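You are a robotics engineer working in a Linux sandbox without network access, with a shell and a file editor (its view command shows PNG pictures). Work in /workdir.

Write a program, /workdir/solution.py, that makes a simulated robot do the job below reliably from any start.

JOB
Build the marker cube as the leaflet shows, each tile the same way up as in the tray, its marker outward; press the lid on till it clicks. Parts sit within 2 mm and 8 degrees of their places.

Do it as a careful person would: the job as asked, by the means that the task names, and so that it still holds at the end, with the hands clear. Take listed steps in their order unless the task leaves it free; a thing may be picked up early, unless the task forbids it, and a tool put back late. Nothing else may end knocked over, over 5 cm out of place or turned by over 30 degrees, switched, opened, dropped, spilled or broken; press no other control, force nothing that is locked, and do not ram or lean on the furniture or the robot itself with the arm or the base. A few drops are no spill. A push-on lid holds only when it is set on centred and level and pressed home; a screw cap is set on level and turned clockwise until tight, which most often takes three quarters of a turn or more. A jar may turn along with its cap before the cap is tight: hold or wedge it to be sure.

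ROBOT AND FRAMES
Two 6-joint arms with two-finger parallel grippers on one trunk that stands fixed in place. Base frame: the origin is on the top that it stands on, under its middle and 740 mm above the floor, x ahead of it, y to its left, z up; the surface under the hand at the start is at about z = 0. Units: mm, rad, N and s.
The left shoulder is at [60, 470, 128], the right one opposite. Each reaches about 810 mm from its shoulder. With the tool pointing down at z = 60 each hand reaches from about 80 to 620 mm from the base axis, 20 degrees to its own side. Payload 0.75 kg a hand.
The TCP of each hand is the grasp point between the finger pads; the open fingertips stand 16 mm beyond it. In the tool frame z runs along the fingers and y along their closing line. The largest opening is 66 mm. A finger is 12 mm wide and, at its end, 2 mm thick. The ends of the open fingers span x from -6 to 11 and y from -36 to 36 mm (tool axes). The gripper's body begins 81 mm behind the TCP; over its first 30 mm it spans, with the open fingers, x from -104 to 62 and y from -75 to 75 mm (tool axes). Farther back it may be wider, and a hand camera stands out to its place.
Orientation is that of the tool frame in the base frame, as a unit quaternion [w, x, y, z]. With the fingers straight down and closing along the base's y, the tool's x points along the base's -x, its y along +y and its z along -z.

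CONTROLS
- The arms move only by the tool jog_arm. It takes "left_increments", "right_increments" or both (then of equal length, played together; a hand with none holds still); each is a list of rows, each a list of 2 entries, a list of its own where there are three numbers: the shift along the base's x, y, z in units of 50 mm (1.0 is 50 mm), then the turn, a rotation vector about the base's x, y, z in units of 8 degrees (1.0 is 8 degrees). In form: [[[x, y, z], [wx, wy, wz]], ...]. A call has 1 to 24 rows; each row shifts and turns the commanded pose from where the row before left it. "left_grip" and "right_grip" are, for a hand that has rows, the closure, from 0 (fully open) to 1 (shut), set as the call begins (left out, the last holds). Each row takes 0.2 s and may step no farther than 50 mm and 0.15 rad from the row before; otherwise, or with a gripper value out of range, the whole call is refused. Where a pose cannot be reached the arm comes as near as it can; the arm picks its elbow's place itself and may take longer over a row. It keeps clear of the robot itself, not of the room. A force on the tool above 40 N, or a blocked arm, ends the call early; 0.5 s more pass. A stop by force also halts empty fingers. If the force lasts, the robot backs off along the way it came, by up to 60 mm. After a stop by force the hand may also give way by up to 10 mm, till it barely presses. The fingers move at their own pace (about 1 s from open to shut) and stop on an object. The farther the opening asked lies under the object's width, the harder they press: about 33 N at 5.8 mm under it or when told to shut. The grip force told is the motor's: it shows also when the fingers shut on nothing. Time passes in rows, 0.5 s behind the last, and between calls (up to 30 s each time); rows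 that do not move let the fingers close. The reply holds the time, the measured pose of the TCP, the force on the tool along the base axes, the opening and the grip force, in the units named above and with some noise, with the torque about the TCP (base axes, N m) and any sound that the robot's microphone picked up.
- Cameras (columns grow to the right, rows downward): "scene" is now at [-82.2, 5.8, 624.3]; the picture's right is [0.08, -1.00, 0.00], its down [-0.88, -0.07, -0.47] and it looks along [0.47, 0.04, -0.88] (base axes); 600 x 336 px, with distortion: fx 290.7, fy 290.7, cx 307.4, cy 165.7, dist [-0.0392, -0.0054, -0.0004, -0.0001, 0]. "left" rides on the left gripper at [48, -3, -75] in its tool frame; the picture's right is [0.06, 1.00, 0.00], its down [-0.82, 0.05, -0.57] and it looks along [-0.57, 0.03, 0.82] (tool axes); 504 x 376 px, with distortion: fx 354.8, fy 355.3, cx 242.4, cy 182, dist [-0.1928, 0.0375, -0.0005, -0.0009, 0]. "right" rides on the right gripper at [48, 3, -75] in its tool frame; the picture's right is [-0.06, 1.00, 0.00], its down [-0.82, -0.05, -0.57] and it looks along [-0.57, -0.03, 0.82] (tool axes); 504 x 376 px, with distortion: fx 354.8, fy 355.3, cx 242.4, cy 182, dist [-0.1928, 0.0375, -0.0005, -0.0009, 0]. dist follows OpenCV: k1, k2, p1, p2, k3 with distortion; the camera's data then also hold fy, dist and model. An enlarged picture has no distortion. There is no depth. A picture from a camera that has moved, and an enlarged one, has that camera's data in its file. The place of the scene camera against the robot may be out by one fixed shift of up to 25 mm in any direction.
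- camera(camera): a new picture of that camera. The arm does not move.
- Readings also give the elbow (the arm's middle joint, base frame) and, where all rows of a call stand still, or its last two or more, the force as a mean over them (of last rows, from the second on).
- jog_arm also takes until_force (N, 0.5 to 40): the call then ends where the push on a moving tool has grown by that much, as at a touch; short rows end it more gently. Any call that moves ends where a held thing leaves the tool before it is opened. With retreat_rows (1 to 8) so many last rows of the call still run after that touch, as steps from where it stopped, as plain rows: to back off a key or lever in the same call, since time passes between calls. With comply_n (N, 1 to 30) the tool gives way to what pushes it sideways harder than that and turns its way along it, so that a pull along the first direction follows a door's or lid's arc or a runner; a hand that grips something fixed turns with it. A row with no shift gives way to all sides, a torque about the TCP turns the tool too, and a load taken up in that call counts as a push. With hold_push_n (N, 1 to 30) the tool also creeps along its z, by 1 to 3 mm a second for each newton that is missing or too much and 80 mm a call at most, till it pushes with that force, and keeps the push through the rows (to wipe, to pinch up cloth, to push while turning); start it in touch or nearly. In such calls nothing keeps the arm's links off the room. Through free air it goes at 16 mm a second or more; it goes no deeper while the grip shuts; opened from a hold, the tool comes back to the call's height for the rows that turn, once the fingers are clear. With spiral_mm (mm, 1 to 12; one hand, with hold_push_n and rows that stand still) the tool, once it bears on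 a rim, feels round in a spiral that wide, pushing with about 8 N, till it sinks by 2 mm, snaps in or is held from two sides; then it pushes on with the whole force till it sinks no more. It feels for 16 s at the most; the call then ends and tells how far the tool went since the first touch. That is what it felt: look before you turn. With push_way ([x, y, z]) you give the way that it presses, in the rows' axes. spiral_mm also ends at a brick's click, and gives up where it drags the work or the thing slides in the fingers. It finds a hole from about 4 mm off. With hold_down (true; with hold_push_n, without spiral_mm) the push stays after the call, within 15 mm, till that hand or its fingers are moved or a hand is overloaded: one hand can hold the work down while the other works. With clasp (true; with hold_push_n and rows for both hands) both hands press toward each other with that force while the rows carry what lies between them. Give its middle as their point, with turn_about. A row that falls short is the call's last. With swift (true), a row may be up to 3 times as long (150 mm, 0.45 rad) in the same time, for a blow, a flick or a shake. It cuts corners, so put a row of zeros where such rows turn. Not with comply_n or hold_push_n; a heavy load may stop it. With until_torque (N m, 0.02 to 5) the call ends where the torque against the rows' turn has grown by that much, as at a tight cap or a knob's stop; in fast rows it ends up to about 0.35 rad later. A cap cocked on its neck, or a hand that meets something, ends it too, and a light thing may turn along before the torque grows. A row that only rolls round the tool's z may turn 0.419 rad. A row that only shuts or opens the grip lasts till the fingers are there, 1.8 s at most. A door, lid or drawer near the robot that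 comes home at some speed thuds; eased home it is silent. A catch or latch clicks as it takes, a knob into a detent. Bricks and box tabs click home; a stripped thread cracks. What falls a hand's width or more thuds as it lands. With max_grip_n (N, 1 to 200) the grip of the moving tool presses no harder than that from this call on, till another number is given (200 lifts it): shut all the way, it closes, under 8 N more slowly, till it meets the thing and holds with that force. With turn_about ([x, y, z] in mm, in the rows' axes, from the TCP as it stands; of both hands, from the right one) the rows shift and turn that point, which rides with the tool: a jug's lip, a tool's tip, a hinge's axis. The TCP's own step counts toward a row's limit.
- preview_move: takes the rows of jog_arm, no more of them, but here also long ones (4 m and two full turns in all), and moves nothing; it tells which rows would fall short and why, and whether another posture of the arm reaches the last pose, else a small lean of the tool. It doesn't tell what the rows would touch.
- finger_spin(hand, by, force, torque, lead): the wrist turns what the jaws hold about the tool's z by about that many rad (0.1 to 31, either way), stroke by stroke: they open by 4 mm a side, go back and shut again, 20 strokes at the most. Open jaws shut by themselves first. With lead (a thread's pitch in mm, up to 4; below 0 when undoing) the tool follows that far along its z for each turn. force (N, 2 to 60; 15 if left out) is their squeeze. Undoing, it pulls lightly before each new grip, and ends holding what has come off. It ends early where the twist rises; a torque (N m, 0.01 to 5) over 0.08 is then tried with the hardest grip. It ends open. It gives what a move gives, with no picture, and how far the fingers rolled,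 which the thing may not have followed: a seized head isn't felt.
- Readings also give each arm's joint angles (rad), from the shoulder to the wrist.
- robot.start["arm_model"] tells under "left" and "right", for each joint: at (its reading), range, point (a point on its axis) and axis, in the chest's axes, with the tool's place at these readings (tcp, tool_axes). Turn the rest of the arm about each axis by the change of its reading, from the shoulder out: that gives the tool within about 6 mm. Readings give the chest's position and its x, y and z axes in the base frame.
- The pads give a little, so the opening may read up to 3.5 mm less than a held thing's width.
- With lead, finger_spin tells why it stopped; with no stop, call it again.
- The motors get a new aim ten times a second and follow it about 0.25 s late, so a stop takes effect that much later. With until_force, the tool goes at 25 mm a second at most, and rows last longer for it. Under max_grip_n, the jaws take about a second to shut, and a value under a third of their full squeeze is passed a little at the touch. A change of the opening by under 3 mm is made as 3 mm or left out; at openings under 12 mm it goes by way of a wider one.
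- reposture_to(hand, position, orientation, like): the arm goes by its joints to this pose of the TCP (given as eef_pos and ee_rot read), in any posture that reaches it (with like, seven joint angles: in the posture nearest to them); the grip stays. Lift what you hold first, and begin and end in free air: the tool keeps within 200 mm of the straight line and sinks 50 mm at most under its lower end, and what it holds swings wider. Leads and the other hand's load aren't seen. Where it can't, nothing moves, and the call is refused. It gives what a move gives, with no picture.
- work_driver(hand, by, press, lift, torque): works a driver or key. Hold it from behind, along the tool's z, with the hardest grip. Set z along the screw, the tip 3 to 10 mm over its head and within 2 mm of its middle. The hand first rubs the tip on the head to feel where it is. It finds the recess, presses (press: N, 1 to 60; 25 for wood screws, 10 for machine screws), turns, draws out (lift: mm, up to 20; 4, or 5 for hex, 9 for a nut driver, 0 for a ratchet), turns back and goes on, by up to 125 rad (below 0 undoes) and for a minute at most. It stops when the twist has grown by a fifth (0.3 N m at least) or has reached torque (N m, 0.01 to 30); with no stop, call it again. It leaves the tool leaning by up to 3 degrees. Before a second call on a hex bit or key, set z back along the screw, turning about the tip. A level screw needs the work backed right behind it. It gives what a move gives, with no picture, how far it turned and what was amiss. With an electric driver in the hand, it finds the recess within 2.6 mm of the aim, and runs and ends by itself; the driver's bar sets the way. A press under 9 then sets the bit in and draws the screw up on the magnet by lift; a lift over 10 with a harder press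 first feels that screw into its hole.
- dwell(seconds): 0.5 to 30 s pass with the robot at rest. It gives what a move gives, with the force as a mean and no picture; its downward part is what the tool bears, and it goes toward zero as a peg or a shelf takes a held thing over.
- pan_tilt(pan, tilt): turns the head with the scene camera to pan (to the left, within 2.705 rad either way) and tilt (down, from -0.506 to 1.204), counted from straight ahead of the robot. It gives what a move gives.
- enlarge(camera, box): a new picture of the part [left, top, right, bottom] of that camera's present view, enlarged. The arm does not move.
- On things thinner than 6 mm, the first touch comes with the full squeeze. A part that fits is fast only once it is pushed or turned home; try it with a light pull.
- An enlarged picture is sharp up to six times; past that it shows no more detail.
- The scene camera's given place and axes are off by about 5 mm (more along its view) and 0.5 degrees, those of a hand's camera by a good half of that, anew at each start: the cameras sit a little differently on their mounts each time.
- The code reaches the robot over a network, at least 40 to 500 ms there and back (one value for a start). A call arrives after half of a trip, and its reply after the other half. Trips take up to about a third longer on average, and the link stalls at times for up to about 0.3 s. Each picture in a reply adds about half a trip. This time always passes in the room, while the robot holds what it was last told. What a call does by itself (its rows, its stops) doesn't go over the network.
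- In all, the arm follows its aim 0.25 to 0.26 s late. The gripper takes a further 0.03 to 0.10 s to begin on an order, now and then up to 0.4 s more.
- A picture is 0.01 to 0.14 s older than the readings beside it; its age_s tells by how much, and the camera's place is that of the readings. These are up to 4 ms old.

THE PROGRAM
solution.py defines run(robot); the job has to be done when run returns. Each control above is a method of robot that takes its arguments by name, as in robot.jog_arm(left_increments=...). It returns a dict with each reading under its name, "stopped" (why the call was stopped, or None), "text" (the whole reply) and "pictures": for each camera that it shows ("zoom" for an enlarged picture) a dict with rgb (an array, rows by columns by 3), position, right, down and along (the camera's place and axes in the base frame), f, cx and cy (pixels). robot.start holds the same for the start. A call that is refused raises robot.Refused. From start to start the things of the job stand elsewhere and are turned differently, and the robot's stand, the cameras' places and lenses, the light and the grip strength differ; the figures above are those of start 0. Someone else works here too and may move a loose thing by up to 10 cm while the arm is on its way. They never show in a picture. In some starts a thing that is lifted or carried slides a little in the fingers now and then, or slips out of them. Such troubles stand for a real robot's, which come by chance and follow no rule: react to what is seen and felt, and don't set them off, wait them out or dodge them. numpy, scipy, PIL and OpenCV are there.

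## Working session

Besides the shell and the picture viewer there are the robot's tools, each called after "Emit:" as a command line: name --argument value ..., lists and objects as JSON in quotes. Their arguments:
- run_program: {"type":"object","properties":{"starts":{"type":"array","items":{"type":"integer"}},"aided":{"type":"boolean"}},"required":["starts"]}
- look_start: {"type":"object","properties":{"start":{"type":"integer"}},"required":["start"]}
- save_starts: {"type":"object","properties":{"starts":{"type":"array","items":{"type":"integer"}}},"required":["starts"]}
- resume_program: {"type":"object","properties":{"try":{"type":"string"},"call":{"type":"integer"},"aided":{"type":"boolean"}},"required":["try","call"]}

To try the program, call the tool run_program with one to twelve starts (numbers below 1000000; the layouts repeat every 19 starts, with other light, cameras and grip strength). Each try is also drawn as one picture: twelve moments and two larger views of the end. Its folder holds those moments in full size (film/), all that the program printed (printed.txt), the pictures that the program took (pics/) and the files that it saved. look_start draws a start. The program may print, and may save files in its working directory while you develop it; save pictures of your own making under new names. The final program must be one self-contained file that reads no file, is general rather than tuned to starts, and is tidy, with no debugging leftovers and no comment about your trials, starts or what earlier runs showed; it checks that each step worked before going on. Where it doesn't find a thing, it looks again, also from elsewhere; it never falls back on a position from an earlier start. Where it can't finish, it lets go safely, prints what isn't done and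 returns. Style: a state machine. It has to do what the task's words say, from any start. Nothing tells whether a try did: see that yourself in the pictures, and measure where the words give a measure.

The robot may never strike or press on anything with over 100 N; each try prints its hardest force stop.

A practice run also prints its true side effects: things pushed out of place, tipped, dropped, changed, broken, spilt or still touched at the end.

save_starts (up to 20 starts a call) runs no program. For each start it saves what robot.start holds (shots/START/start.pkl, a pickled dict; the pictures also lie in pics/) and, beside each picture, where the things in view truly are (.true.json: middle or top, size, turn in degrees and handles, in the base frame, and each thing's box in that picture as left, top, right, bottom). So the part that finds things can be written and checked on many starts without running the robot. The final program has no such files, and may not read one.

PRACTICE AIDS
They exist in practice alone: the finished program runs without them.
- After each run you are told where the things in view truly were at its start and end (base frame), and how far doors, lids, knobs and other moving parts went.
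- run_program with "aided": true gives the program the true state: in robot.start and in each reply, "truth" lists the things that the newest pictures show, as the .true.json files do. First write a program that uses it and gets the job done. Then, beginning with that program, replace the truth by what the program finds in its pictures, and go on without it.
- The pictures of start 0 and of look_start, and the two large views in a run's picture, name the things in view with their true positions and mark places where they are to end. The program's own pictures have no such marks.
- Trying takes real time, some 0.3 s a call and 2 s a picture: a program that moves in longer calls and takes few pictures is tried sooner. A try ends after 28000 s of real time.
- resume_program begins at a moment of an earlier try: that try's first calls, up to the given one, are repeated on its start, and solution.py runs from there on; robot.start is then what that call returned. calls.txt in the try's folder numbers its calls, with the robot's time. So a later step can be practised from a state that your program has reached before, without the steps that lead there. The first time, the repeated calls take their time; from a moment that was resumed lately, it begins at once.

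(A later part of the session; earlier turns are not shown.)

View /workdir/dev/m0.png

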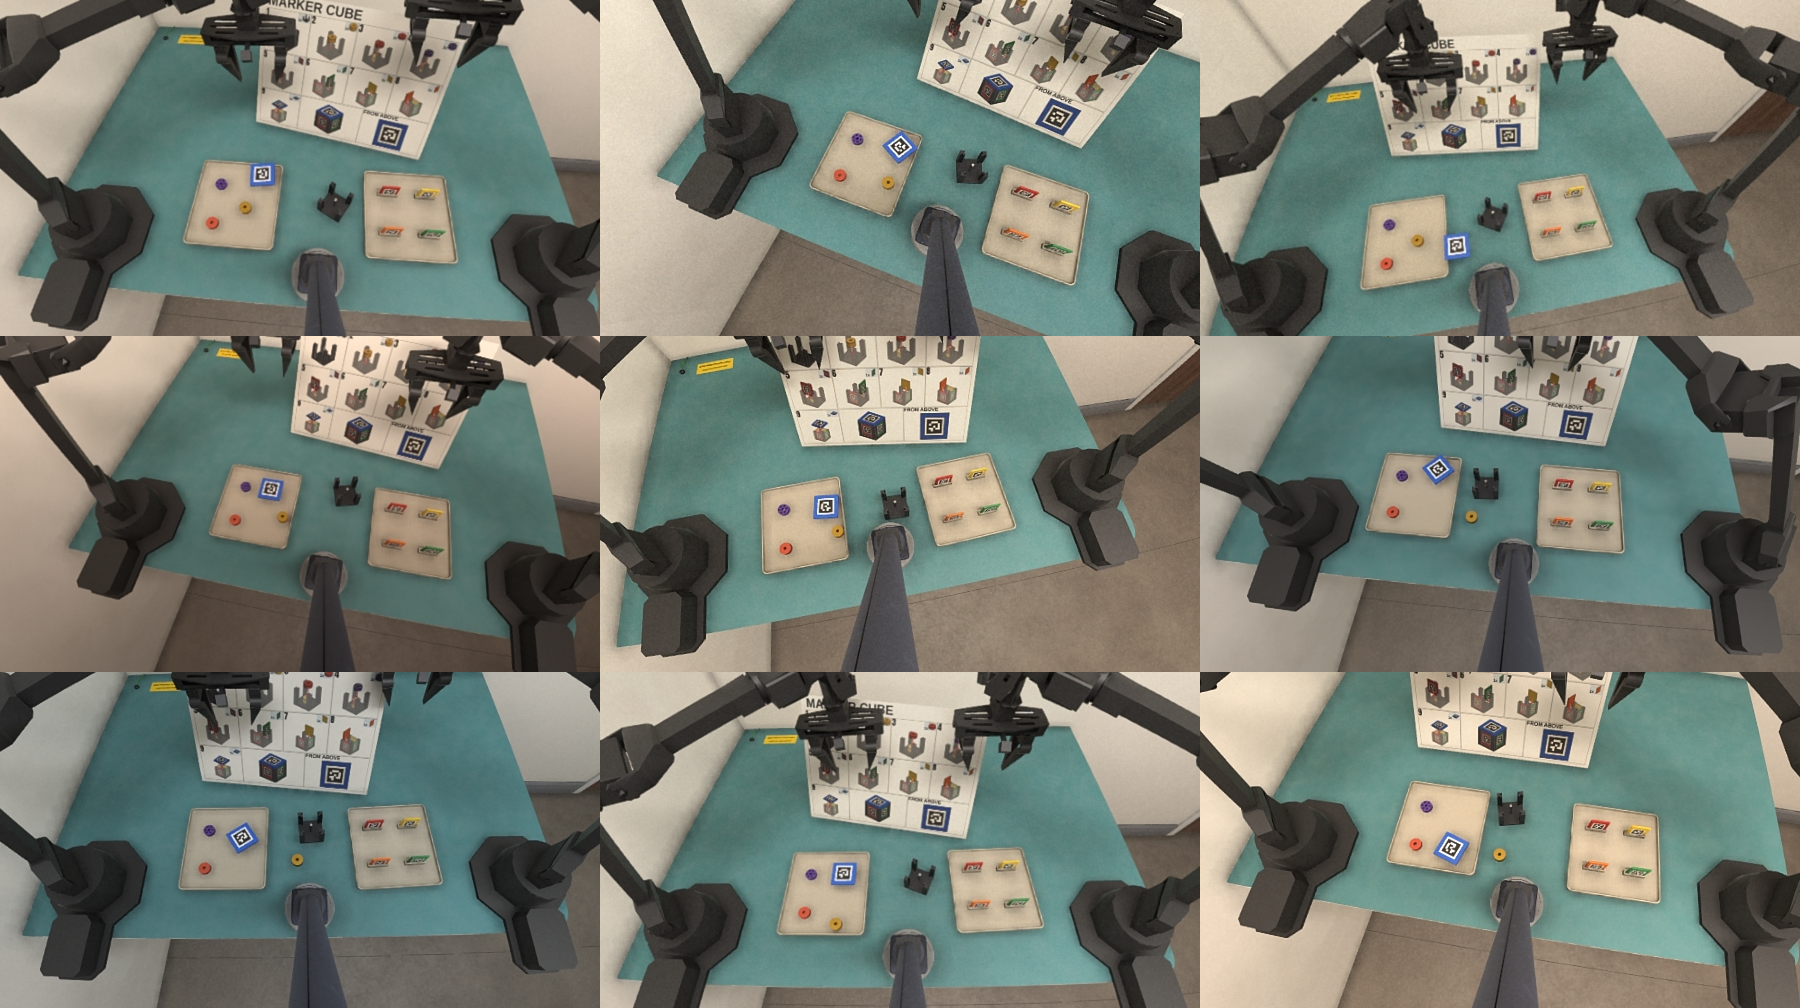

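View /workdir/dev/m9.png

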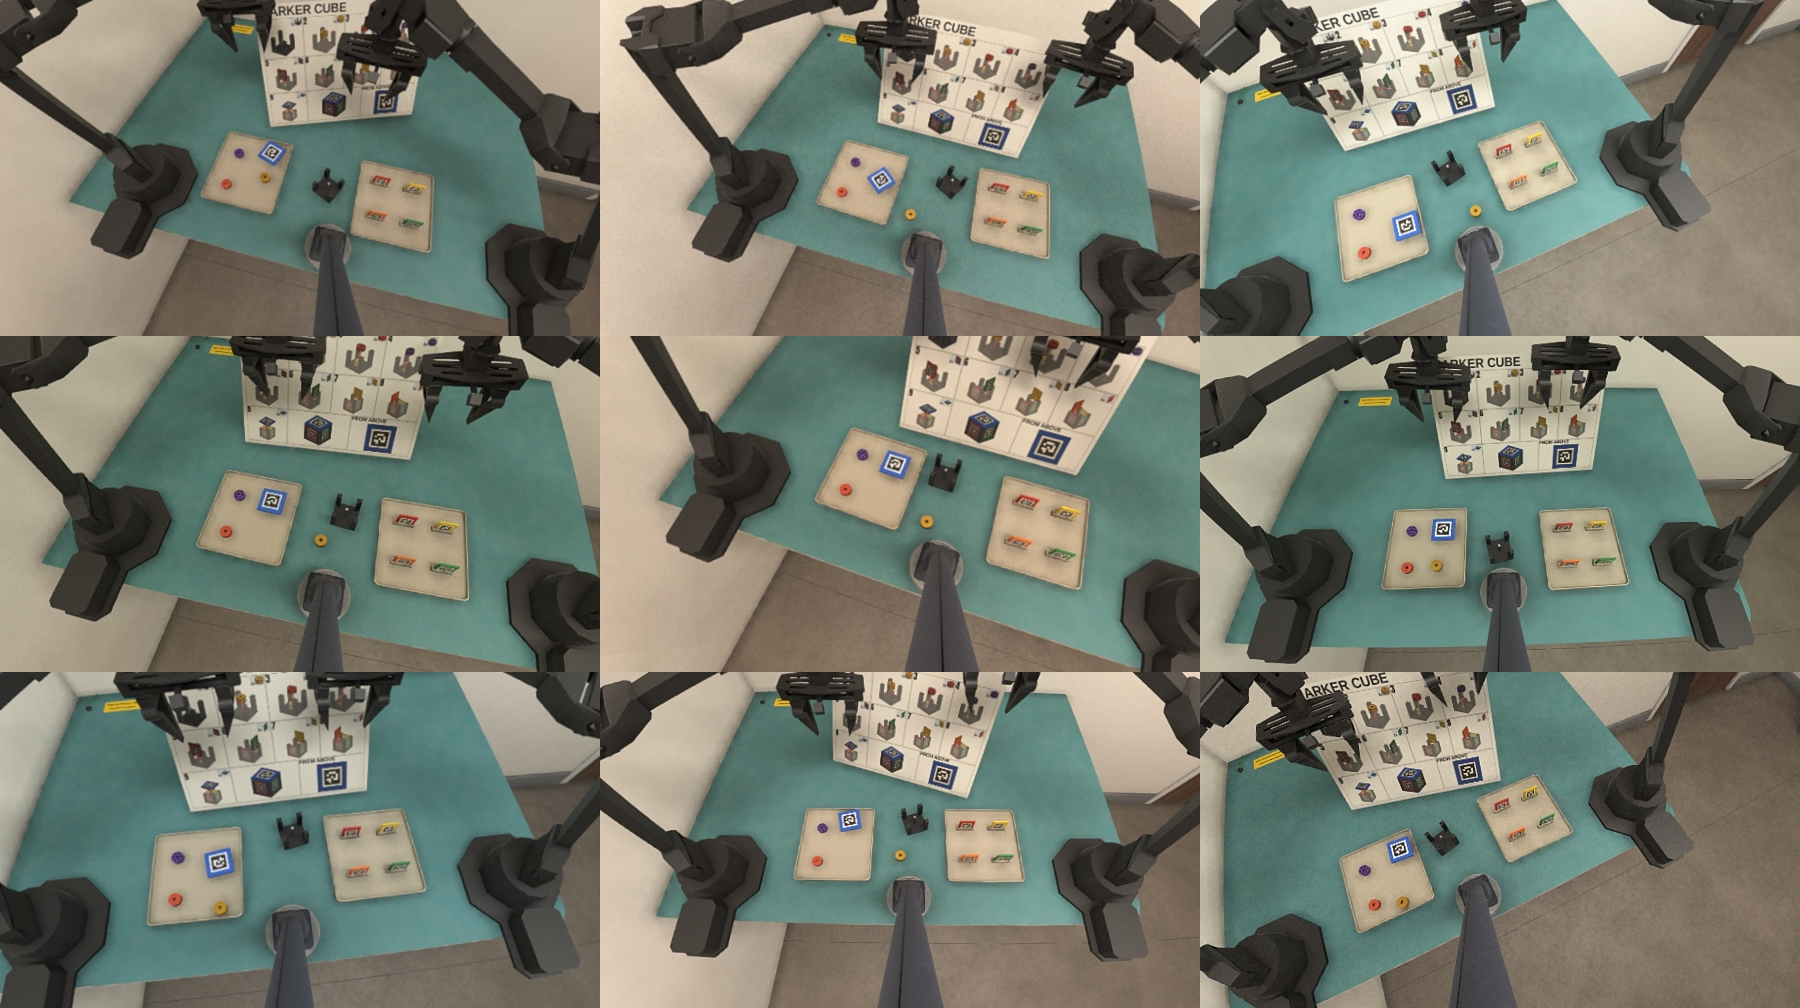

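```bash
cd /workdir; cat > solution.py <<'E'
import numpy as np, pickle
def run(robot):
    s=robot.start
    print(s.keys()); print(dir(robot))
    L=np.array(s['left_eef_pos']);R=np.array(s['right_eef_pos'])
    dl=(np.array([200,300,230])-L)/50/8; dr=(np.array([200,-300,230])-R)/50/8
    r=robot.jog_arm(left_increments=[[list(dl),[0,0,0]]]*8,right_increments=[[list(dr),[0,0,0]]]*8)
    print(r['text']); print(r.keys(), r['pictures'].keys())
    r=robot.pan_tilt(pan=-0.05,tilt=0.8)
    print(r['text'])
    r=robot.camera(camera='scene')
    print(r['text'])
    p=r['pictures']['scene']
    def proj(X):
        d=np.array(X)-p['position']; z=d@p['along']
        return np.array([p['cx']+p['f']*(d@p['right'])/z,p['cy']+p['f']*(d@p['down'])/z])
    c=proj([425,-43,133])
    r=robot.enlarge(camera='scene',box=[int(c[0]-120),int(c[1]-100),int(c[0]+120),int(c[1]+100)])
    print(r['text']); print({k:(v if k!='rgb' else v.shape) for k,v in r['pictures']['zoom'].items()})
    for i in range(3):
        for j in range(3):
            x=c[0]+(i-1)*70;y=c[1]+(j-1)*50
            r=robot.enlarge(camera='scene',box=[int(x-45),int(y-32),int(x+45),int(y+32)])
    r=robot.pan_tilt(pan=0,tilt=1.2)
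    r=robot.camera(camera='scene')
    p=r['pictures']['scene']
    for X in [[155,-29,25],[132,166,11],[93,232,9],[185,232,9],[215,140,11],[190,-148,26],[100,-232,26]]:
        c=proj(X)
        r=robot.enlarge(camera='scene',box=[int(c[0]-30),int(c[1]-30),int(c[0]+30),int(c[1]+30)])
        print(r['text']); print({k:(v if k!='rgb' else v.shape) for k,v in r['pictures']['zoom'].items()})
E
```

```text
(no output)
```

Emit:
run_program --starts '[0]' --aided true

```text
start 0: the program ran to its end; ended at 17 s after 22 calls; force stops 0; side effects: none; picture: runs/003_start0/film.png
truly, at the start (base frame, mm): cube frame middle [155.0, -29.0, 25.0], turned -120.0 degrees; brass ballast middle [132.0, 166.0, 11.0], turned -132.0 degrees; rubber damper middle [93.0, 232.0, 9.0], turned -90.0 degrees; motion sensor middle [185.0, 232.0, 9.0], turned -90.0 degrees; red marker tile middle [190.0, -148.0, 26.0], turned -90.0 degrees; green marker tile middle [100.0, -232.0, 26.0], turned -90.0 degrees; yellow marker tile middle [190.0, -232.0, 26.0], turned -90.0 degrees; orange marker tile middle [100.0, -148.0, 26.0], turned -90.0 degrees; cube lid middle [215.0, 140.0, 11.0], turned -172.0 degrees; marker cube leaflet middle [425.0, -43.0, 133.0], turned -102.0 degrees; cube core tray middle [145.0, 190.0, 6.0], turned -90.0 degrees; marker tile tray middle [145.0, -190.0, 7.0], turned -90.0 degrees
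truly, at the end (base frame, mm): cube frame middle [155.0, -29.0, 25.0], turned -120.0 degrees; brass ballast middle [132.0, 166.0, 11.0], turned -132.0 degrees; rubber damper middle [93.0, 232.0, 9.0], turned -90.0 degrees; motion sensor middle [185.0, 232.0, 9.0], turned -90.0 degrees; red marker tile middle [190.0, -148.0, 26.0], turned -90.0 degrees; green marker tile middle [100.0, -232.0, 26.0], turned -90.0 degrees; yellow marker tile middle [190.0, -232.0, 26.0], turned -90.0 degrees; orange marker tile middle [100.0, -148.0, 26.0], turned -90.0 degrees; cube lid middle [215.0, 140.0, 11.0], turned -172.0 degrees; cube core tray middle [145.0, 190.0, 6.0], turned -90.0 degrees; marker tile tray middle [145.0, -190.0, 7.0], turned -90.0 degrees; marker cube leaflet middle [425.0, -43.0, 133.0], turned -102.0 degrees

{'position': array([-59.5,  -5. , 649.6]), 'right': array([-0.0496, -0.9988,  0.    ]), 'down': array([-0.7148,  0.0355, -0.6984]), 'along': array([ 0.6975, -0.0346, -0.7157]), 'f': 476.2, 'cx': 290.5, 'cy': 156.8, 'age_s': 0.026, 'rgb': (332, 600, 3)}
5.53 times; it has an f, cx and cy of its own
{'position': array([-9.380e+01,  1.000e-01,  6.155e+02]), 'right': array([ 0.001, -1.   ,  0.   ]), 'down': array([-0.9319, -0.001 , -0.3626]), 'along': array([ 3.626e-01,  4.000e-04, -9.319e-01]), 'f': 1606.3, 'cx': 230.0, 'cy': 213.9, 'age_s': 0.043, 'rgb': (332, 600, 3)}
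5.50 times; it has an f, cx and cy of its own
{'position': array([-9.380e+01,  1.000e-01,  6.155e+02]), 'right': array([ 0.001, -1.   ,  0.   ]), 'down': array([-0.9319, -0.001 , -0.3626]), 'along': array([ 3.626e-01,  4.000e-04, -9.319e-01]), 'f': 1599.1, 'cx': 716.5, 'cy': 147.5, 'age_s': 0.047, 'rgb': (332, 600, 3)}
5.48 times; it has an f, cx and cy of its own
{'position': array([-9.380e+01,  1.000e-01,  6.155e+02]), 'right': array([ 0.001, -1.   ,  0.   ]), 'down': array([-0.9319, -0.001 , -0.3626]), 'along': array([ 3.626e-01,  4.000e-04, -9.319e-01]), 'f': 1592.0, 'cx': 892.7, 'cy': 53.2, 'age_s': 0.024, 'rgb': (332, 600, 3)}
5.48 times; it has an f, cx and cy of its own
{'position': array([-9.380e+01,  1.000e-01,  6.155e+02]), 'right': array([ 0.001, -1.   ,  0.   ]), 'down': array([-0.9319, -0.001 , -0.3626]), 'along': array([ 3.626e-01,  4.000e-04, -9.319e-01]), 'f': 1594.4, 'cx': 860.0, 'cy': 263.7, 'age_s': 0.048, 'rgb': (332, 600, 3)}
5.51 times; it has an f, cx and cy of its own
{'position': array([-9.380e+01,  1.000e-01,  6.155e+02]), 'right': array([ 0.001, -1.   ,  0.   ]), 'down': array([-0.9319, -0.001 , -0.3626]), 'along': array([ 3.626e-01,  4.000e-04, -9.319e-01]), 'f': 1601.5, 'cx': 634.0, 'cy': 330.3, 'age_s': 0.042, 'rgb': (332, 600, 3)}
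5.50 times; it has an f, cx and cy of its own
{'position': array([-9.380e+01,  1.000e-01,  6.155e+02]), 'right': array([ 0.001, -1.   ,  0.   ]), 'down': array([-0.9319, -0.001 , -0.3626]), 'along': array([ 3.626e-01,  4.000e-04, -9.319e-01]), 'f': 1599.1, 'cx': -62.7, 'cy': 291.2, 'age_s': 0.032, 'rgb': (332, 600, 3)}
5.48 times; it has an f, cx and cy of its own
{'position': array([-9.380e+01,  1.000e-01,  6.155e+02]), 'right': array([ 0.001, -1.   ,  0.   ]), 'down': array([-0.9319, -0.001 , -0.3626]), 'along': array([ 3.626e-01,  4.000e-04, -9.319e-01]), 'f': 1592.0, 'cx': -299.5, 'cy': 80.8, 'age_s': 0.026, 'rgb': (332, 600, 3)}
```

```bash
cd /workdir; ls -R runs/003_start0; head -c 5000 runs/003_start0/printed.txt; cat runs/003_start0/calls.txt
```

```text
runs/003_start0:
calls.txt
film
film.png
pics
printed.txt
solution.py

runs/003_start0/film:
00_0s.png
01_0s.png
02_4s.png
03_4s.png
04_4s.png
05_10s.png
06_10s.png
07_12s.png
08_12s.png
09_12s.png
10_17s.png
11_17s.png

runs/003_start0/pics:
000_left.json
000_left.png
000_right.json
000_right.png
000_scene.json
000_scene.png
003_scene.json
003_scene.png
004_zoom.json
004_zoom.png
005_zoom.json
005_zoom.png
006_zoom.json
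006_zoom.png
007_zoom.json
007_zoom.png
008_zoom.json
008_zoom.png
009_zoom.json
009_zoom.png
010_zoom.json
010_zoom.png
011_zoom.json
011_zoom.png
012_zoom.json
012_zoom.png
014_zoom.json
014_zoom.png
016_scene.json
016_scene.png
017_zoom.json
017_zoom.png
018_zoom.json
018_zoom.png
019_zoom.json
019_zoom.png
020_zoom.json
020_zoom.png
021_zoom.json
021_zoom.png
022_zoom.json
022_zoom.png
023_zoom.json
023_zoom.png
dict_keys(['stopped', 'text', 'clock', 'left_eef_pos', 'left_ee_rot', 'left_wrist_force', 'left_moment', 'left_gripper_width', 'left_gripper_force', 'left_joint angles', 'left_elbow', 'right_eef_pos', 'right_ee_rot', 'right_wrist_force', 'right_moment', 'right_gripper_width', 'right_gripper_force', 'right_joint angles', 'right_elbow', 'chest position', 'chest axes', 'head pan, tilt', 'truth', 'pictures', 'arm_model'])
['Refused', '__class__', '__delattr__', '__dict__', '__dir__', '__doc__', '__eq__', '__firstlineno__', '__format__', '__ge__', '__getattr__', '__getattribute__', '__getstate__', '__gt__', '__hash__', '__init__', '__init_subclass__', '__le__', '__lt__', '__module__', '__ne__', '__new__', '__reduce__', '__reduce_ex__', '__repr__', '__setattr__', '__sizeof__', '__static_attributes__', '__str__', '__subclasshook__', '__weakref__', '_answer', '_n', 'start']
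clock: 2.3
left_eef_pos: [204.2, 296.2, 234.2]
left_ee_rot: [-0.004, 0.001, 1.0, 0.004]
left_wrist_force: [5.6, -9.4, 5.2]
left_moment: [-0.17, -0.24, 0.03]
left_gripper_width: 65.9
left_gripper_force: 0.0
left_joint angles: [0.878, -0.435, 0.0, 1.976, 0.002, 1.609, 0.876]
left_elbow: [13.8, 525.1, 425.2]
right_eef_pos: [200.6, -298.3, 231.6]
right_ee_rot: [-0.004, -0.002, 1.0, -0.006]
right_wrist_force: [5.6, 7.9, 5.8]
right_moment: [-0.15, 0.17, 0.04]
right_gripper_width: 65.9
right_gripper_force: 0.1
right_joint angles: [0.885, -0.443, 0.0, 1.991, 0.0, 1.609, 0.88]
right_elbow: [12.0, -528.1, 425.0]
left joints allow a turn about the tool's z of: [3.84, -2.094]
right joints allow a turn about the tool's z of: [2.094, -3.84]
chest position: [-0.0, 0.2, 128.0]
chest axes: [[1.0, 0.0, 0.0], [0.0, 1.0, 0.0], [0.0, 0.0, 1.0]]
head pan, tilt: [0.075, 1.079]
dict_keys(['stopped', 'text', 'clock', 'left_eef_pos', 'left_ee_rot', 'left_wrist_force', 'left_moment', 'left_gripper_width', 'left_gripper_force', 'left_joint angles', 'left_elbow', 'right_eef_pos', 'right_ee_rot', 'right_wrist_force', 'right_moment', 'right_gripper_width', 'right_gripper_force', 'right_joint angles', 'right_elbow', "left joints allow a turn about the tool's z of", "right joints allow a turn about the tool's z of", 'chest position', 'chest axes', 'head pan, tilt', 'truth', 'pictures']) dict_keys([])
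clock: 3.9
left_eef_pos: [203.5, 296.9, 234.4]
left_ee_rot: [-0.004, 0.0, 1.0, 0.004]
left_wrist_force: [7.1, -9.0, 4.8]
left_moment: [-0.12, -0.22, 0.0]
left_gripper_width: 65.9
left_gripper_force: 0.0
left_joint angles: [0.878, -0.438, 0.0, 1.977, 0.002, 1.611, 0.876]
left_elbow: [13.2, 526.1, 425.0]
right_eef_pos: [200.1, -299.0, 230.8]
right_ee_rot: [-0.004, -0.002, 1.0, -0.006]
right_wrist_force: [6.3, 7.8, 4.5]
right_moment: [-0.21, 0.2, -0.03]
right_gripper_width: 65.9
right_gripper_force: 0.1
right_joint angles: [0.885, -0.447, 0.0, 1.997, 0.0, 1.607, 0.88]
right_elbow: [12.0, -529.0, 423.9]
chest position: [-0.0, 0.2, 128.0]
chest axes: [[1.0, 0.0, 0.0], [0.0, 1.0, 0.0], [0.0, 0.0, 1.0]]
head pan, tilt: [-0.049, 0.798]
taken
1.64 times; it has an f, cx and cy of its own
{'position': array([-59.5,  -5. , 649.6]), 'right': array([-0.0496, -0.9988,  0.    ]), 'down': array([-0.7148,  0.0355, -0.6984]), 'along': array([ 0.6975, -0.0346, -0.7157]), 'f': 476.2, 'cx': 290.5, 'cy': 156.8, 'age_s': 0.026, 'rgb': (332, 600, 3)}
5.53 times; it has an f, cx and cy of its own
{'position': array([-9.380e+01,  1.000e-01,  6.155e+02]), 'right': array([ 0.001, -1.   ,  0.   ]), 'down': array([-0.9319, -0.001 , -0.3626]), 'along': array([ 3.626e-01,  4.000e-04, -9.319e-01]), 'f': 1606.3, 'cx': 230.0, 'cy': 213.9, 'age_s': 0.043, 'rgb': (332, 600, 3)}
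5.50 times; it has an f, cx and cy of its own
{'position': array([-9.380e+01,  1.000e-01,  6.155e+02]), 'right': array([ 0.001, -1.   ,  0.   ]), 'down': array([-0.9319, -0.001 , -0.3626]), 'along': array([ 3.626e-01,  4.000e-04, -9.319e-01]), 'f': 1599.1, 'cx': 716.5, 'cy': 147.5, 'age_s': 0.047, 'rgb': (332, 600, 3)}
5.48 times; it has an f, cx and cy of its own
{'position': array([-9.380e+01,  1.000e-01,  6.155e+02]), 'right': array([ 0.001, -1.   ,  0.   ]), 'down': array([-0.9319, -0.001 , -0.3626]), 'along': array([ 3.626e-01,  4.000e-04, -9.319e-01]), 'f': 1592.0, 'cx': 892.7, 'cy': 53.2, 'age_s': 0.024, 'rgb': (332, 600, 3)}
5.48 times; it has an f, cx and cy of its own
{'position': array([-9.380e+01,  1.000e-01,  6.155e+02]), 'right': array([ 0.001, -1.   ,  0.   ]), 'down': array([-0.9319, -0.001 , -0.3626]), 'along': array([ 3.626e-01,  4.000e-04, -9.319e-01]), 'f': 1594.4, 'cx': 860.0, 'cy': 263.7, 'age_s': 0.048, 'rgb': (332, 600, 3)}
5.51 times; it has an f, cx and cy of its own
{'position': array([-9.380e+01,  1.000e-01,  6.155e+02]), 'right': array([ 0.001, -1.   ,  0.   ]), 'down': array([-0.9319, -0.001 , -0.3626]), 'along': array([ 3.626e-01,  4.000e-04, -9.319e-01]), 'f': 1601.5, 'cx': 634.0, 'cy': 330.3, 'age_s': 0.042, 'rgb': (332, 600, 3)}
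5.50 times; it has an f, cx and cy of its own
{'position': array([-9.380e+01,  1.001 2.3 s jog_arm
2 3.9 s pan_tilt
3 4.3 s camera
4 4.9 s enlarge
5 5.5 s enlarge
6 6.1 s enlarge
7 6.6 s enlarge
8 7.2 s enlarge
9 7.8 s enlarge
10 8.4 s enlarge
11 8.9 s enlarge
12 9.7 s enlarge
13 10.2 s enlarge
14 12.1 s pan_tilt
15 12.5 s camera
16 13.1 s enlarge
17 13.6 s enlarge
18 14.2 s enlarge
19 14.8 s enlarge
20 15.4 s enlarge
21 15.9 s enlarge
22 16.5 s enlarge
```

View /workdir/runs/003_start0/film.png

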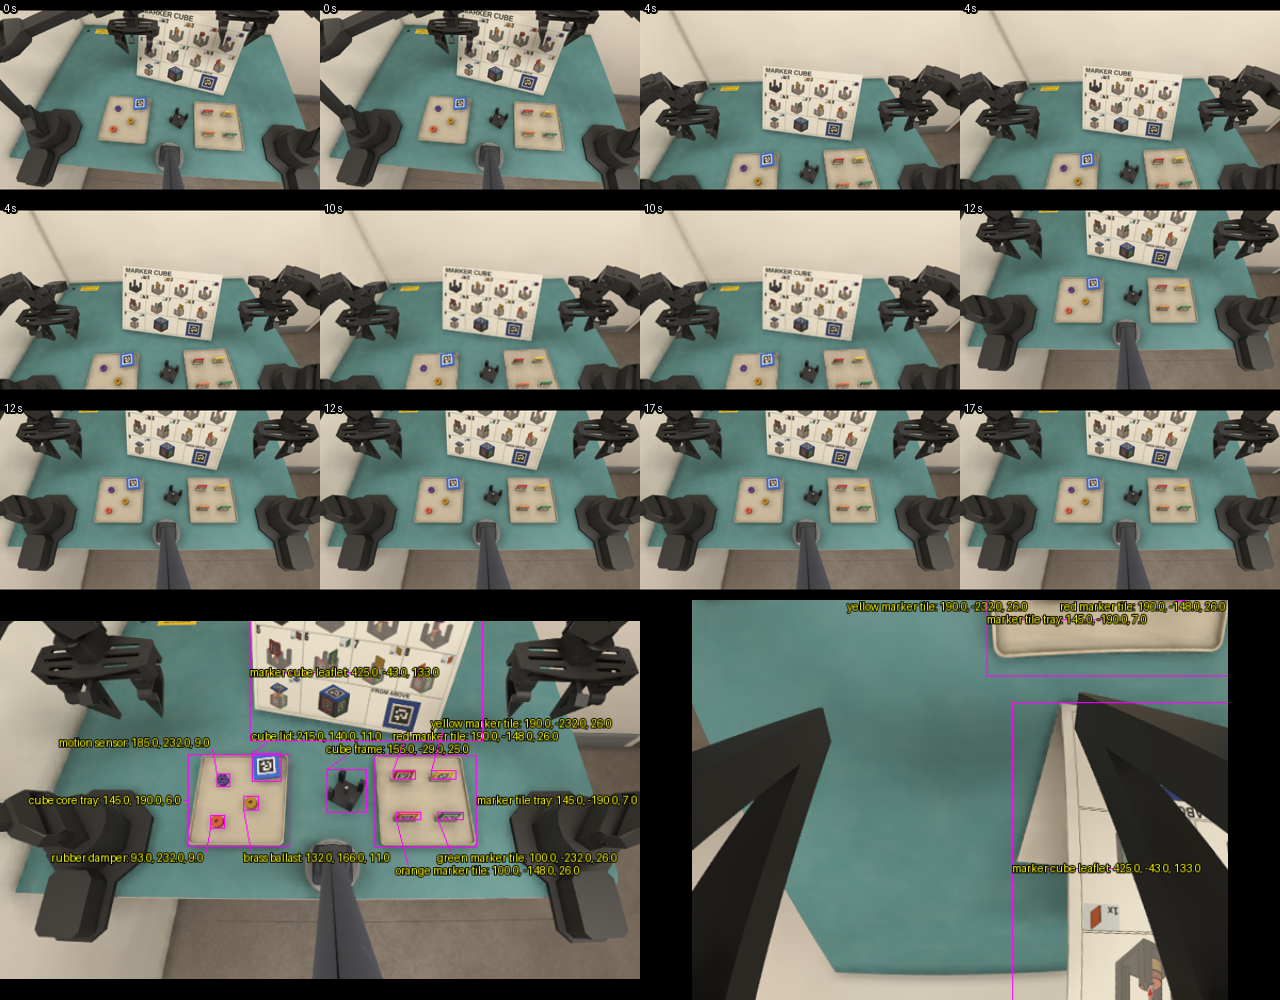

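```bash
cd /workdir; cat > dev/mont.py <<'E'
import sys
from PIL import Image, ImageDraw
def mont(files,out,cols=3,scale=1.0):
    ims=[Image.open(f).convert('RGB') for f in files]
    ims=[im.resize((int(im.width*scale),int(im.height*scale)),Image.LANCZOS) if scale!=1 else im for im in ims]
    w=max(i.width for i in ims);h=max(i.height for i in ims)
    rows=(len(ims)+cols-1)//cols
    M=Image.new('RGB',(w*cols,h*rows))
    d=ImageDraw.Draw(M)
    for i,im in enumerate(ims):
        M.paste(im,(w*(i%cols),h*(i//cols)))
        d.text((w*(i%cols)+3,h*(i//cols)+3),'/'.join(files[i].split('/')[-3::2]),fill=(255,255,0))
    M.save(out)
if __name__=='__main__':
    mont(sys.argv[4:],sys.argv[1],int(sys.argv[2]),float(sys.argv[3]))
E
P=runs/003_start0/pics
python3 dev/mont.py dev/a.png 3 1 $P/005_zoom.png $P/008_zoom.png $P/011_zoom.png $P/006_zoom.png $P/009_zoom.png $P/012_zoom.png $P/007_zoom.png $P/010_zoom.png $P/014_zoom.png
python3 dev/mont.py dev/b.png 3 1 $P/017_zoom.png $P/018_zoom.png $P/019_zoom.png $P/020_zoom.png $P/021_zoom.png $P/022_zoom.png $P/023_zoom.png $P/004_zoom.png
```

```text
(no output)
```

View /workdir/dev/a.png

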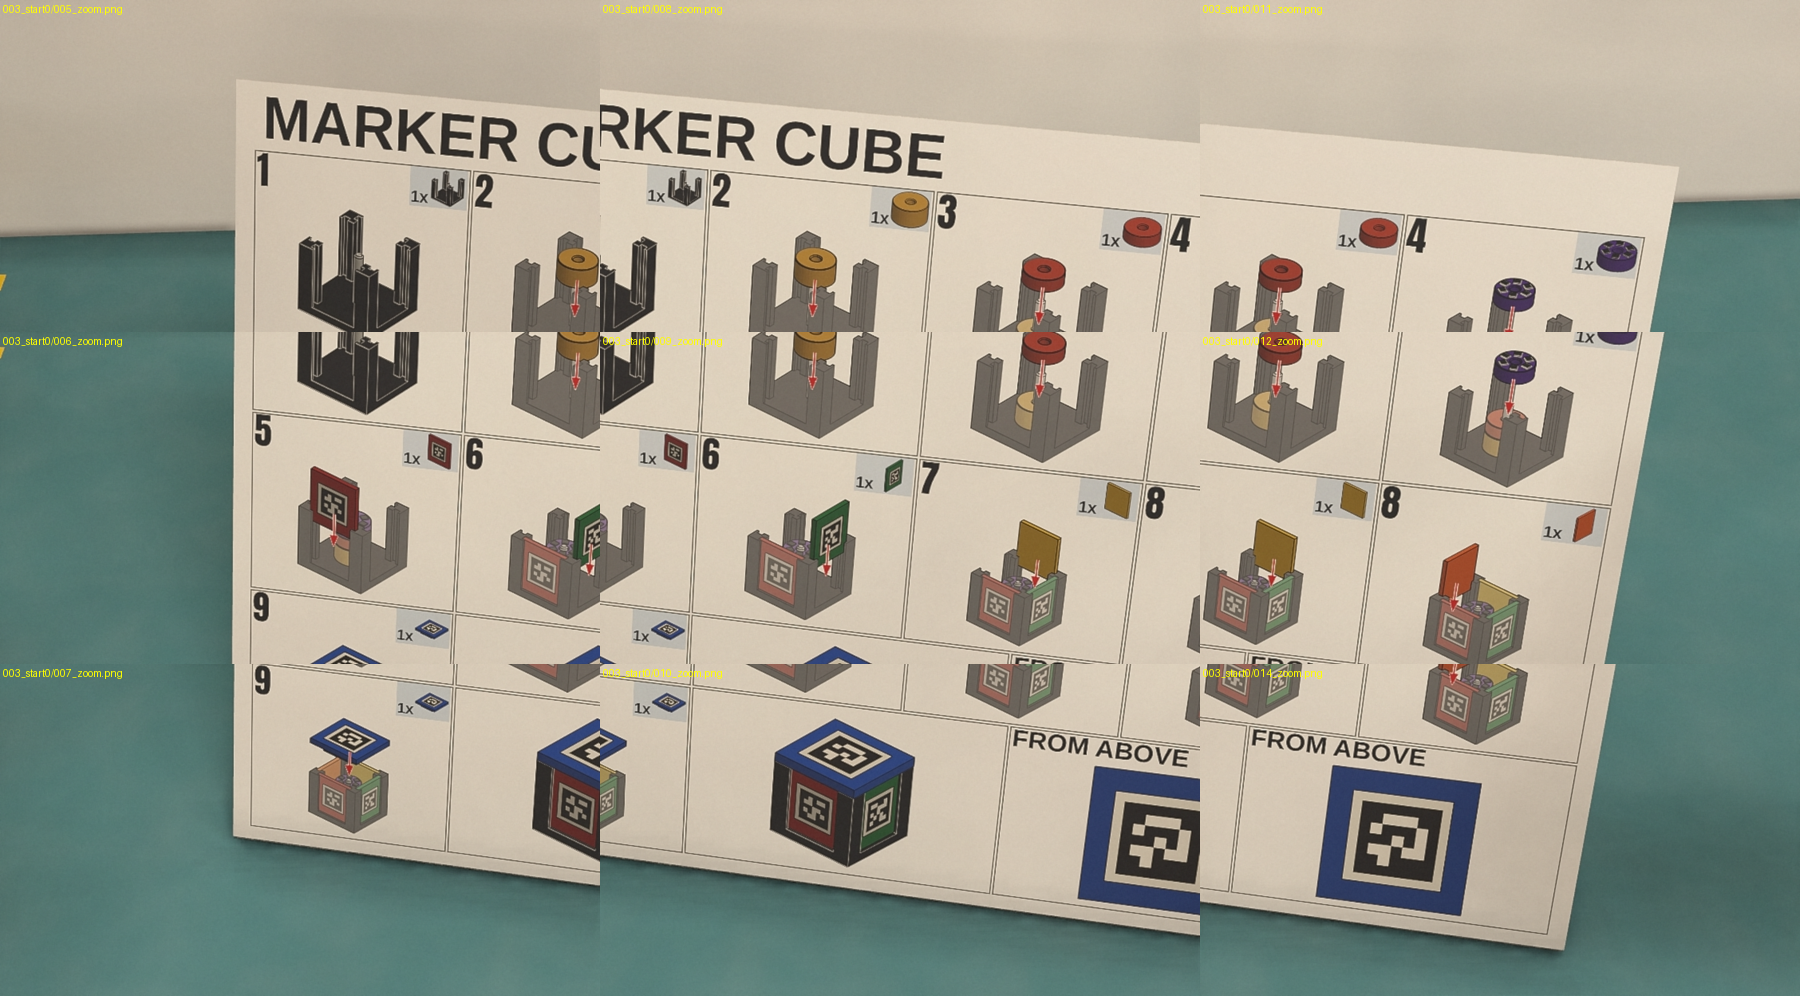

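View /workdir/dev/b.png

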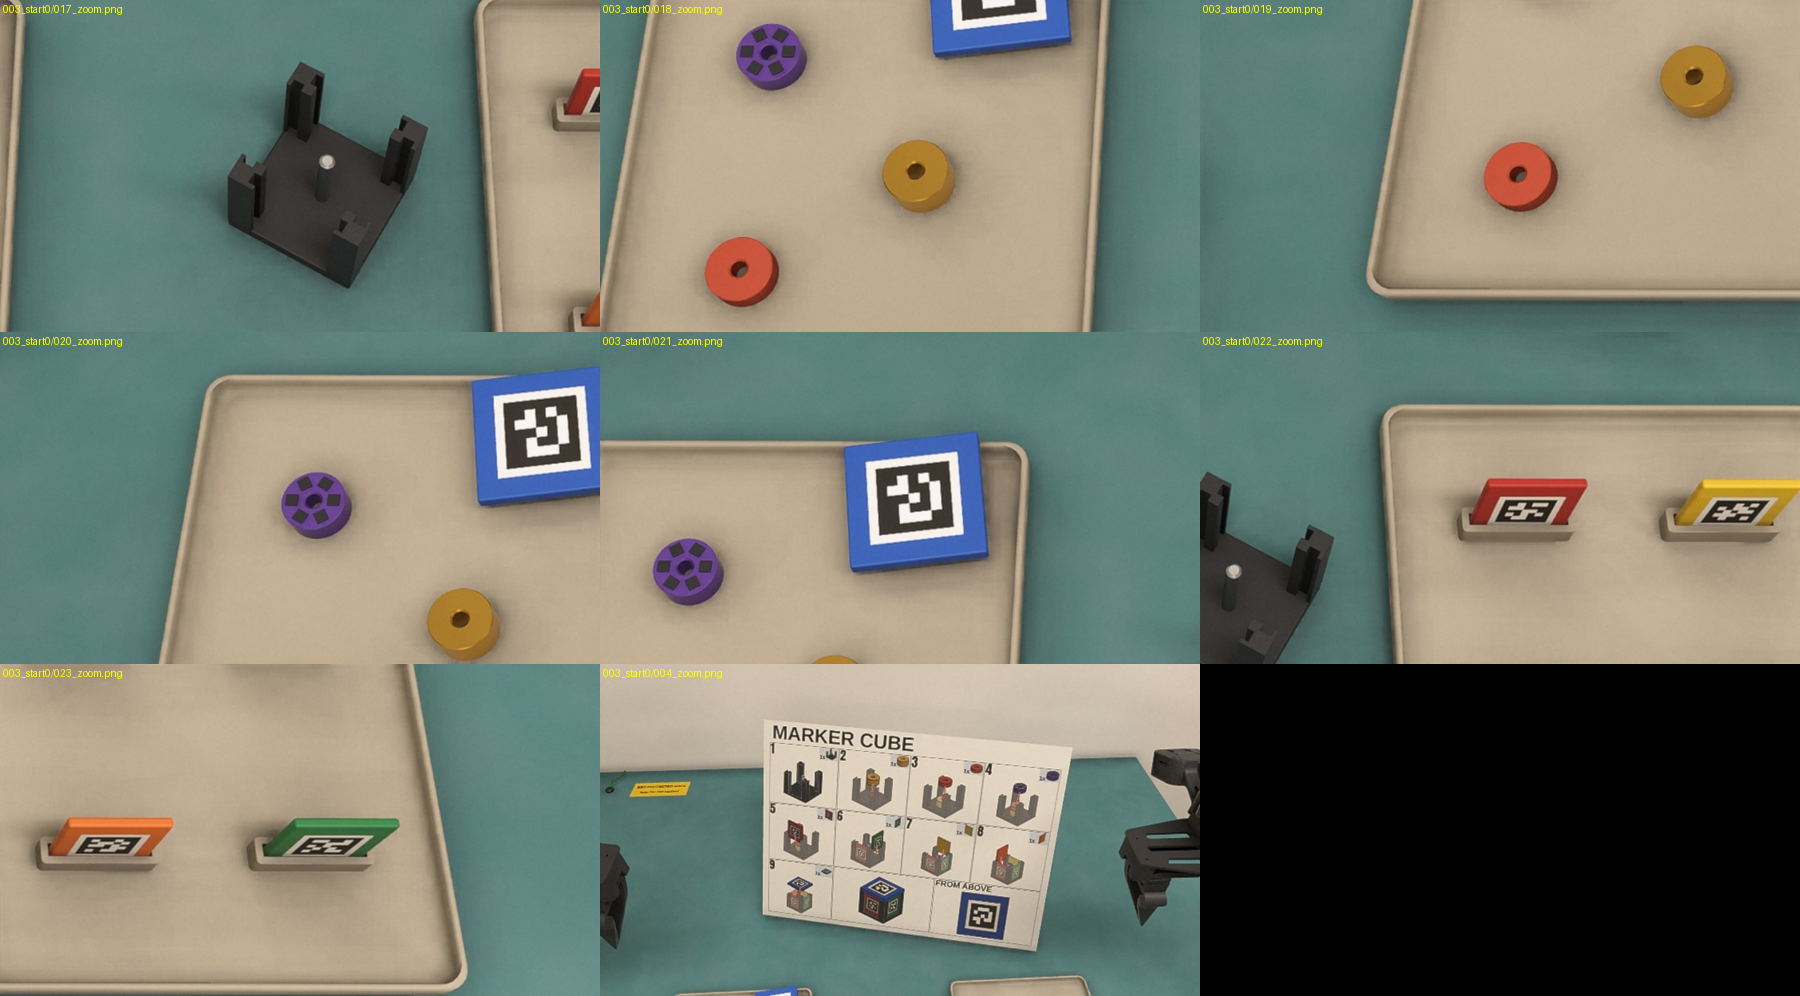

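```bash
cd /workdir
cat > dev/explib.py <<'E'
import numpy as np, pickle
from scipy.spatial.transform import Rotation as Rot
LOG=[]
def q2R(q): return Rot.from_quat([q[1],q[2],q[3],q[0]]).as_matrix()
DOWN=np.diag([-1.,1,-1])
def Rz(d): return Rot.from_euler('z',d,degrees=True).as_matrix()
def Ry(d): return Rot.from_euler('y',d,degrees=True).as_matrix()
def Rx(d): return Rot.from_euler('x',d,degrees=True).as_matrix()
class Ex:
    def __init__(s,robot):
        s.r=robot; s.last=robot.start
        s.cmd={h:[np.array(s.last[h+'_eef_pos']),q2R(s.last[h+'_ee_rot'])] for h in('left','right')}
        s.n=0
    def call(s,name,tag='',**k):
        r=getattr(s.r,name)(**k); s.n+=1
        if 'left_eef_pos' in r: s.last=r
        LOG.append(dict(name=name,tag=tag,args=k,reply=r,last={a:b for a,b in s.last.items() if a!='pictures'},cmd={h:[c[0].copy(),c[1].copy()] for h,c in s.cmd.items()}))
        return r
    def pos(s,h): return np.array(s.last[h+'_eef_pos'])
    def rot(s,h): return q2R(s.last[h+'_ee_rot'])
    def go(s,h,p=None,R=None,step=30,hold=0,grip=None,tag='',**k):
        p0,R0=s.cmd[h]
        p=p0 if p is None else np.array(p,float); R=R0 if R is None else R
        w=Rot.from_matrix(R@R0.T).as_rotvec()
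        n=max(1,int(np.ceil(max(np.linalg.norm(p-p0)/step,np.linalg.norm(w)/0.14))))
        rows=[[list((p-p0)/n/50),list(np.degrees(w)/n/8)]]*n+[[[0,0,0],[0,0,0]]]*hold
        s.cmd[h]=[p,R]
        while rows:
            a={h+'_increments':rows[:24]}; rows=rows[24:]
            if grip is not None: a[h+'_grip']=grip
            r=s.call('jog_arm',tag=tag,**a,**k)
        e=s.pos(h)-p; er=np.degrees(Rot.from_matrix(s.rot(h)@R.T).as_rotvec())
        print(s.n,tag,h,'cmd',p.round(2),'err',e.round(2),'rot',er.round(2),'F',r[h+'_wrist_force'],'w',r[h+'_gripper_width'],r['stopped'] or '')
        return r
    def cam(s,c,tag=''): return s.call('camera',tag=tag,camera=c)['pictures'][c]
    def zoom(s,c,box,tag=''): return s.call('enlarge',tag=tag,camera=c,box=[int(b) for b in box])['pictures']['zoom']
    def save(s): pickle.dump(LOG,open('log.pkl','wb'))
def proj(p,X):
    d=np.array(X,float)-p['position']; z=d@p['along']
    x=(d@p['right'])/z;y=(d@p['down'])/z
    if 'dist' in p:
        r2=x*x+y*y;k=1+p['dist'][0]*r2+p['dist'][1]*r2*r2;x=x*k;y=y*k
    return np.array([p['cx']+p['f']*x,p['cy']+p['f']*y])
def truth(r,name):
    t=r['truth']; t=t['things'] if isinstance(t,dict) else t
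    return [a for a in t if name in a['name']][0]
np.set_printoptions(suppress=True,precision=2,linewidth=200)
E
cat > dev/e1.py <<'E'
def run(robot):
    e=Ex(robot)
    print(robot.start['truth'])
    try:
        F=np.array(truth(robot.start,'frame')['centre'])
        e.go('left',[200,300,230],DOWN); e.go('right',[200,-200,230],DOWN)
        e.call('pan_tilt',pan=0,tilt=1.2)
        h='right'
        R=Rz(-30)@DOWN
        e.go(h,[F[0],F[1],150],R)
        e.cam(h,'f150'); e.cam('scene')
        e.go(h,[F[0],F[1],100],R)
        e.cam(h,'f100'); e.cam('scene')
        z=e.zoom(h,[140,0,360,165]); print({k:(v if k!='rgb' else v.shape) for k,v in z.items()})
        for ax in range(3):
            for d in [1,1,1,1,1,1,1,1,-1,-1,-1,-1,-1,-1,-1,-1,-1,-1,-1,-1,1,1,1,1]:
                p=e.cmd[h][0].copy();p[ax]+=d
                e.go(h,p,tag='ax%d'%ax)
        for i in range(3):
            r=e.call('dwell',seconds=2); print(e.pos(h))
        # views from several sides
        for yaw,tilt in [(-30,20),(15,20),(60,20),(-75,20)]:
            R=Rz(yaw)@Ry(tilt)@DOWN
            c=np.array([F[0],F[1],35])
            look=R@np.array([-0.57,0,0.82])
            tcp=c-look*150-R@np.array([48,3,-75])
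            e.go(h,tcp,R)
            p=e.cam(h,'view')
            e.zoom(h,[120,80,380,275],'view')
    finally:
        e.save()
E
cat dev/explib.py dev/e1.py > solution.py
```

```text
(no output)
```

Emit:
run_program --starts '[0]' --aided true

```text
start 0: the program ran to its end; ended at 115 s after 97 calls; force stops 0; side effects: none; picture: runs/004_start0/film.png
truly, at the start (base frame, mm): cube frame middle [155.0, -29.0, 25.0], turned -120.0 degrees; brass ballast middle [132.0, 166.0, 11.0], turned -132.0 degrees; rubber damper middle [93.0, 232.0, 9.0], turned -90.0 degrees; motion sensor middle [185.0, 232.0, 9.0], turned -90.0 degrees; red marker tile middle [190.0, -148.0, 26.0], turned -90.0 degrees; green marker tile middle [100.0, -232.0, 26.0], turned -90.0 degrees; yellow marker tile middle [190.0, -232.0, 26.0], turned -90.0 degrees; orange marker tile middle [100.0, -148.0, 26.0], turned -90.0 degrees; cube lid middle [215.0, 140.0, 11.0], turned -172.0 degrees; marker cube leaflet middle [425.0, -43.0, 133.0], turned -102.0 degrees; cube core tray middle [145.0, 190.0, 6.0], turned -90.0 degrees; marker tile tray middle [145.0, -190.0, 7.0], turned -90.0 degrees
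truly, at the end (base frame, mm): cube frame middle [155.0, -29.0, 25.0], turned -120.0 degrees; brass ballast middle [132.0, 166.0, 11.0], turned -132.0 degrees; rubber damper middle [93.0, 232.0, 9.0], turned -90.0 degrees; motion sensor middle [185.0, 232.0, 9.0], turned -90.0 degrees; red marker tile middle [190.0, -148.0, 26.0], turned -90.0 degrees; green marker tile middle [100.0, -232.0, 26.0], turned -90.0 degrees; yellow marker tile middle [190.0, -232.0, 26.0], turned -90.0 degrees; orange marker tile middle [100.0, -148.0, 26.0], turned -90.0 degrees; cube lid middle [215.0, 140.0, 11.0], turned -172.0 degrees; marker tile tray middle [145.0, -190.0, 7.0], turned -90.0 degrees; cube core tray middle [145.0, 190.0, 6.0], turned -90.0 degrees; marker cube leaflet middle [425.0, -43.0, 133.0], turned -102.0 degrees
  -5.2 -10.6] rot [-1.74 -0.72 -0.02] F [-1.0, -1.2, -4.8] w 65.9 
65 ax2 right cmd [155. -29. 107.] err [ -1.6  -5.9 -11.4] rot [-1.93 -0.55 -0.02] F [0.0, -1.3, -5.3] w 65.9 
66 ax2 right cmd [155. -29. 108.] err [ -1.3  -5.9 -10.8] rot [-1.93 -0.55 -0.02] F [-1.2, -4.0, -6.4] w 65.9 
67 ax2 right cmd [155. -29. 107.] err [-1.2 -5.8 -9.4] rot [-1.93 -0.55 -0.02] F [-1.7, -1.8, -4.2] w 65.9 
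68 ax2 right cmd [155. -29. 106.] err [-1.3 -5.1 -8. ] rot [-1.85 -0.69 -0.02] F [0.3, 8.0, 0.2] w 65.9 
69 ax2 right cmd [155. -29. 105.] err [-1.2 -5.  -6.8] rot [-1.85 -0.69 -0.02] F [0.3, 0.1, -1.8] w 65.9 
70 ax2 right cmd [155. -29. 104.] err [-1.1 -4.1 -5.7] rot [-1.62 -0.75 -0.02] F [2.2, 8.9, 0.5] w 65.9 
71 ax2 right cmd [155. -29. 103.] err [-0.9 -3.6 -4.7] rot [-1.37 -0.7  -0.02] F [1.9, 10.2, 2.1] w 65.9 
72 ax2 right cmd [155. -29. 102.] err [-0.8 -3.4 -4.1] rot [-1.26 -0.73 -0.02] F [0.8, 7.4, 1.8] w 65.9 
73 ax2 right cmd [155. -29. 101.] err [-0.5 -2.5 -3.3] rot [-1.04 -0.79 -0.02] F [2.4, 9.3, 2.7] w 65.9 
74 ax2 right cmd [155. -29. 100.] err [-0.8 -3.3 -3.6] rot [-1.04 -0.79 -0.02] F [1.6, 8.7, 2.9] w 65.9 
75 ax2 right cmd [155. -29.  99.] err [-0.9 -3.3 -2.9] rot [-1.04 -0.79 -0.02] F [1.1, 6.8, 2.0] w 65.9 
76 ax2 right cmd [155. -29.  98.] err [-0.9 -3.8 -3.6] rot [-1.04 -0.79 -0.02] F [2.4, 8.9, 2.3] w 65.9 
77 ax2 right cmd [155. -29.  97.] err [-0.9 -3.9 -2.8] rot [-1.04 -0.79 -0.02] F [1.3, 5.5, 2.3] w 65.9 
78 ax2 right cmd [155. -29.  96.] err [-1.  -4.  -1.9] rot [-1.04 -0.79 -0.02] F [1.5, 5.5, 1.6] w 65.9 
79 ax2 right cmd [155. -29.  97.] err [-1.  -4.1 -3. ] rot [-1.04 -0.79 -0.02] F [1.8, 4.4, 2.4] w 65.9 
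80 ax2 right cmd [155. -29.  98.] err [-1.1 -4.1 -4.1] rot [-1.04 -0.79 -0.02] F [1.2, 5.1, 1.3] w 65.9 
81 ax2 right cmd [155. -29.  99.] err [-1.1 -4.2 -5. ] rot [-1.04 -0.79 -0.02] F [-0.1, -4.7, -1.7] w 65.9 
82 ax2 right cmd [155. -29. 100.] err [-1.3 -4.9 -5.5] rot [-1.26 -0.73 -0.02] F [0.0, -5.9, -3.2] w 65.9 
[153.7 -33.3  94.9]
[153.7 -33.   95.3]
[153.4 -32.8  95.6]
86  right cmd [137.2  -22.19  92.93] err [ -2.6   -2.91 -12.73] rot [-2.37 -0.77 -0.  ] F [4.5, 17.3, -1.4] w 65.9 
89  right cmd [137.6  -36.77  92.93] err [-0.4  -5.83  1.97] rot [ 0.1  -0.61 -1.  ] F [-4.4, -14.6, -0.7] w 65.9 
92  right cmd [148.19 -46.8   92.93] err [-0.29 -4.6   1.57] rot [ 0.3   0.55 -0.99] F [-3.2, -16.3, -1.9] w 65.9 
95  right cmd [147.23 -11.6   92.93] err [  0.57  -3.3  -11.53] rot [-2.93 -0.06 -0.01] F [5.1, 16.4, -2.2] w 65.9
```

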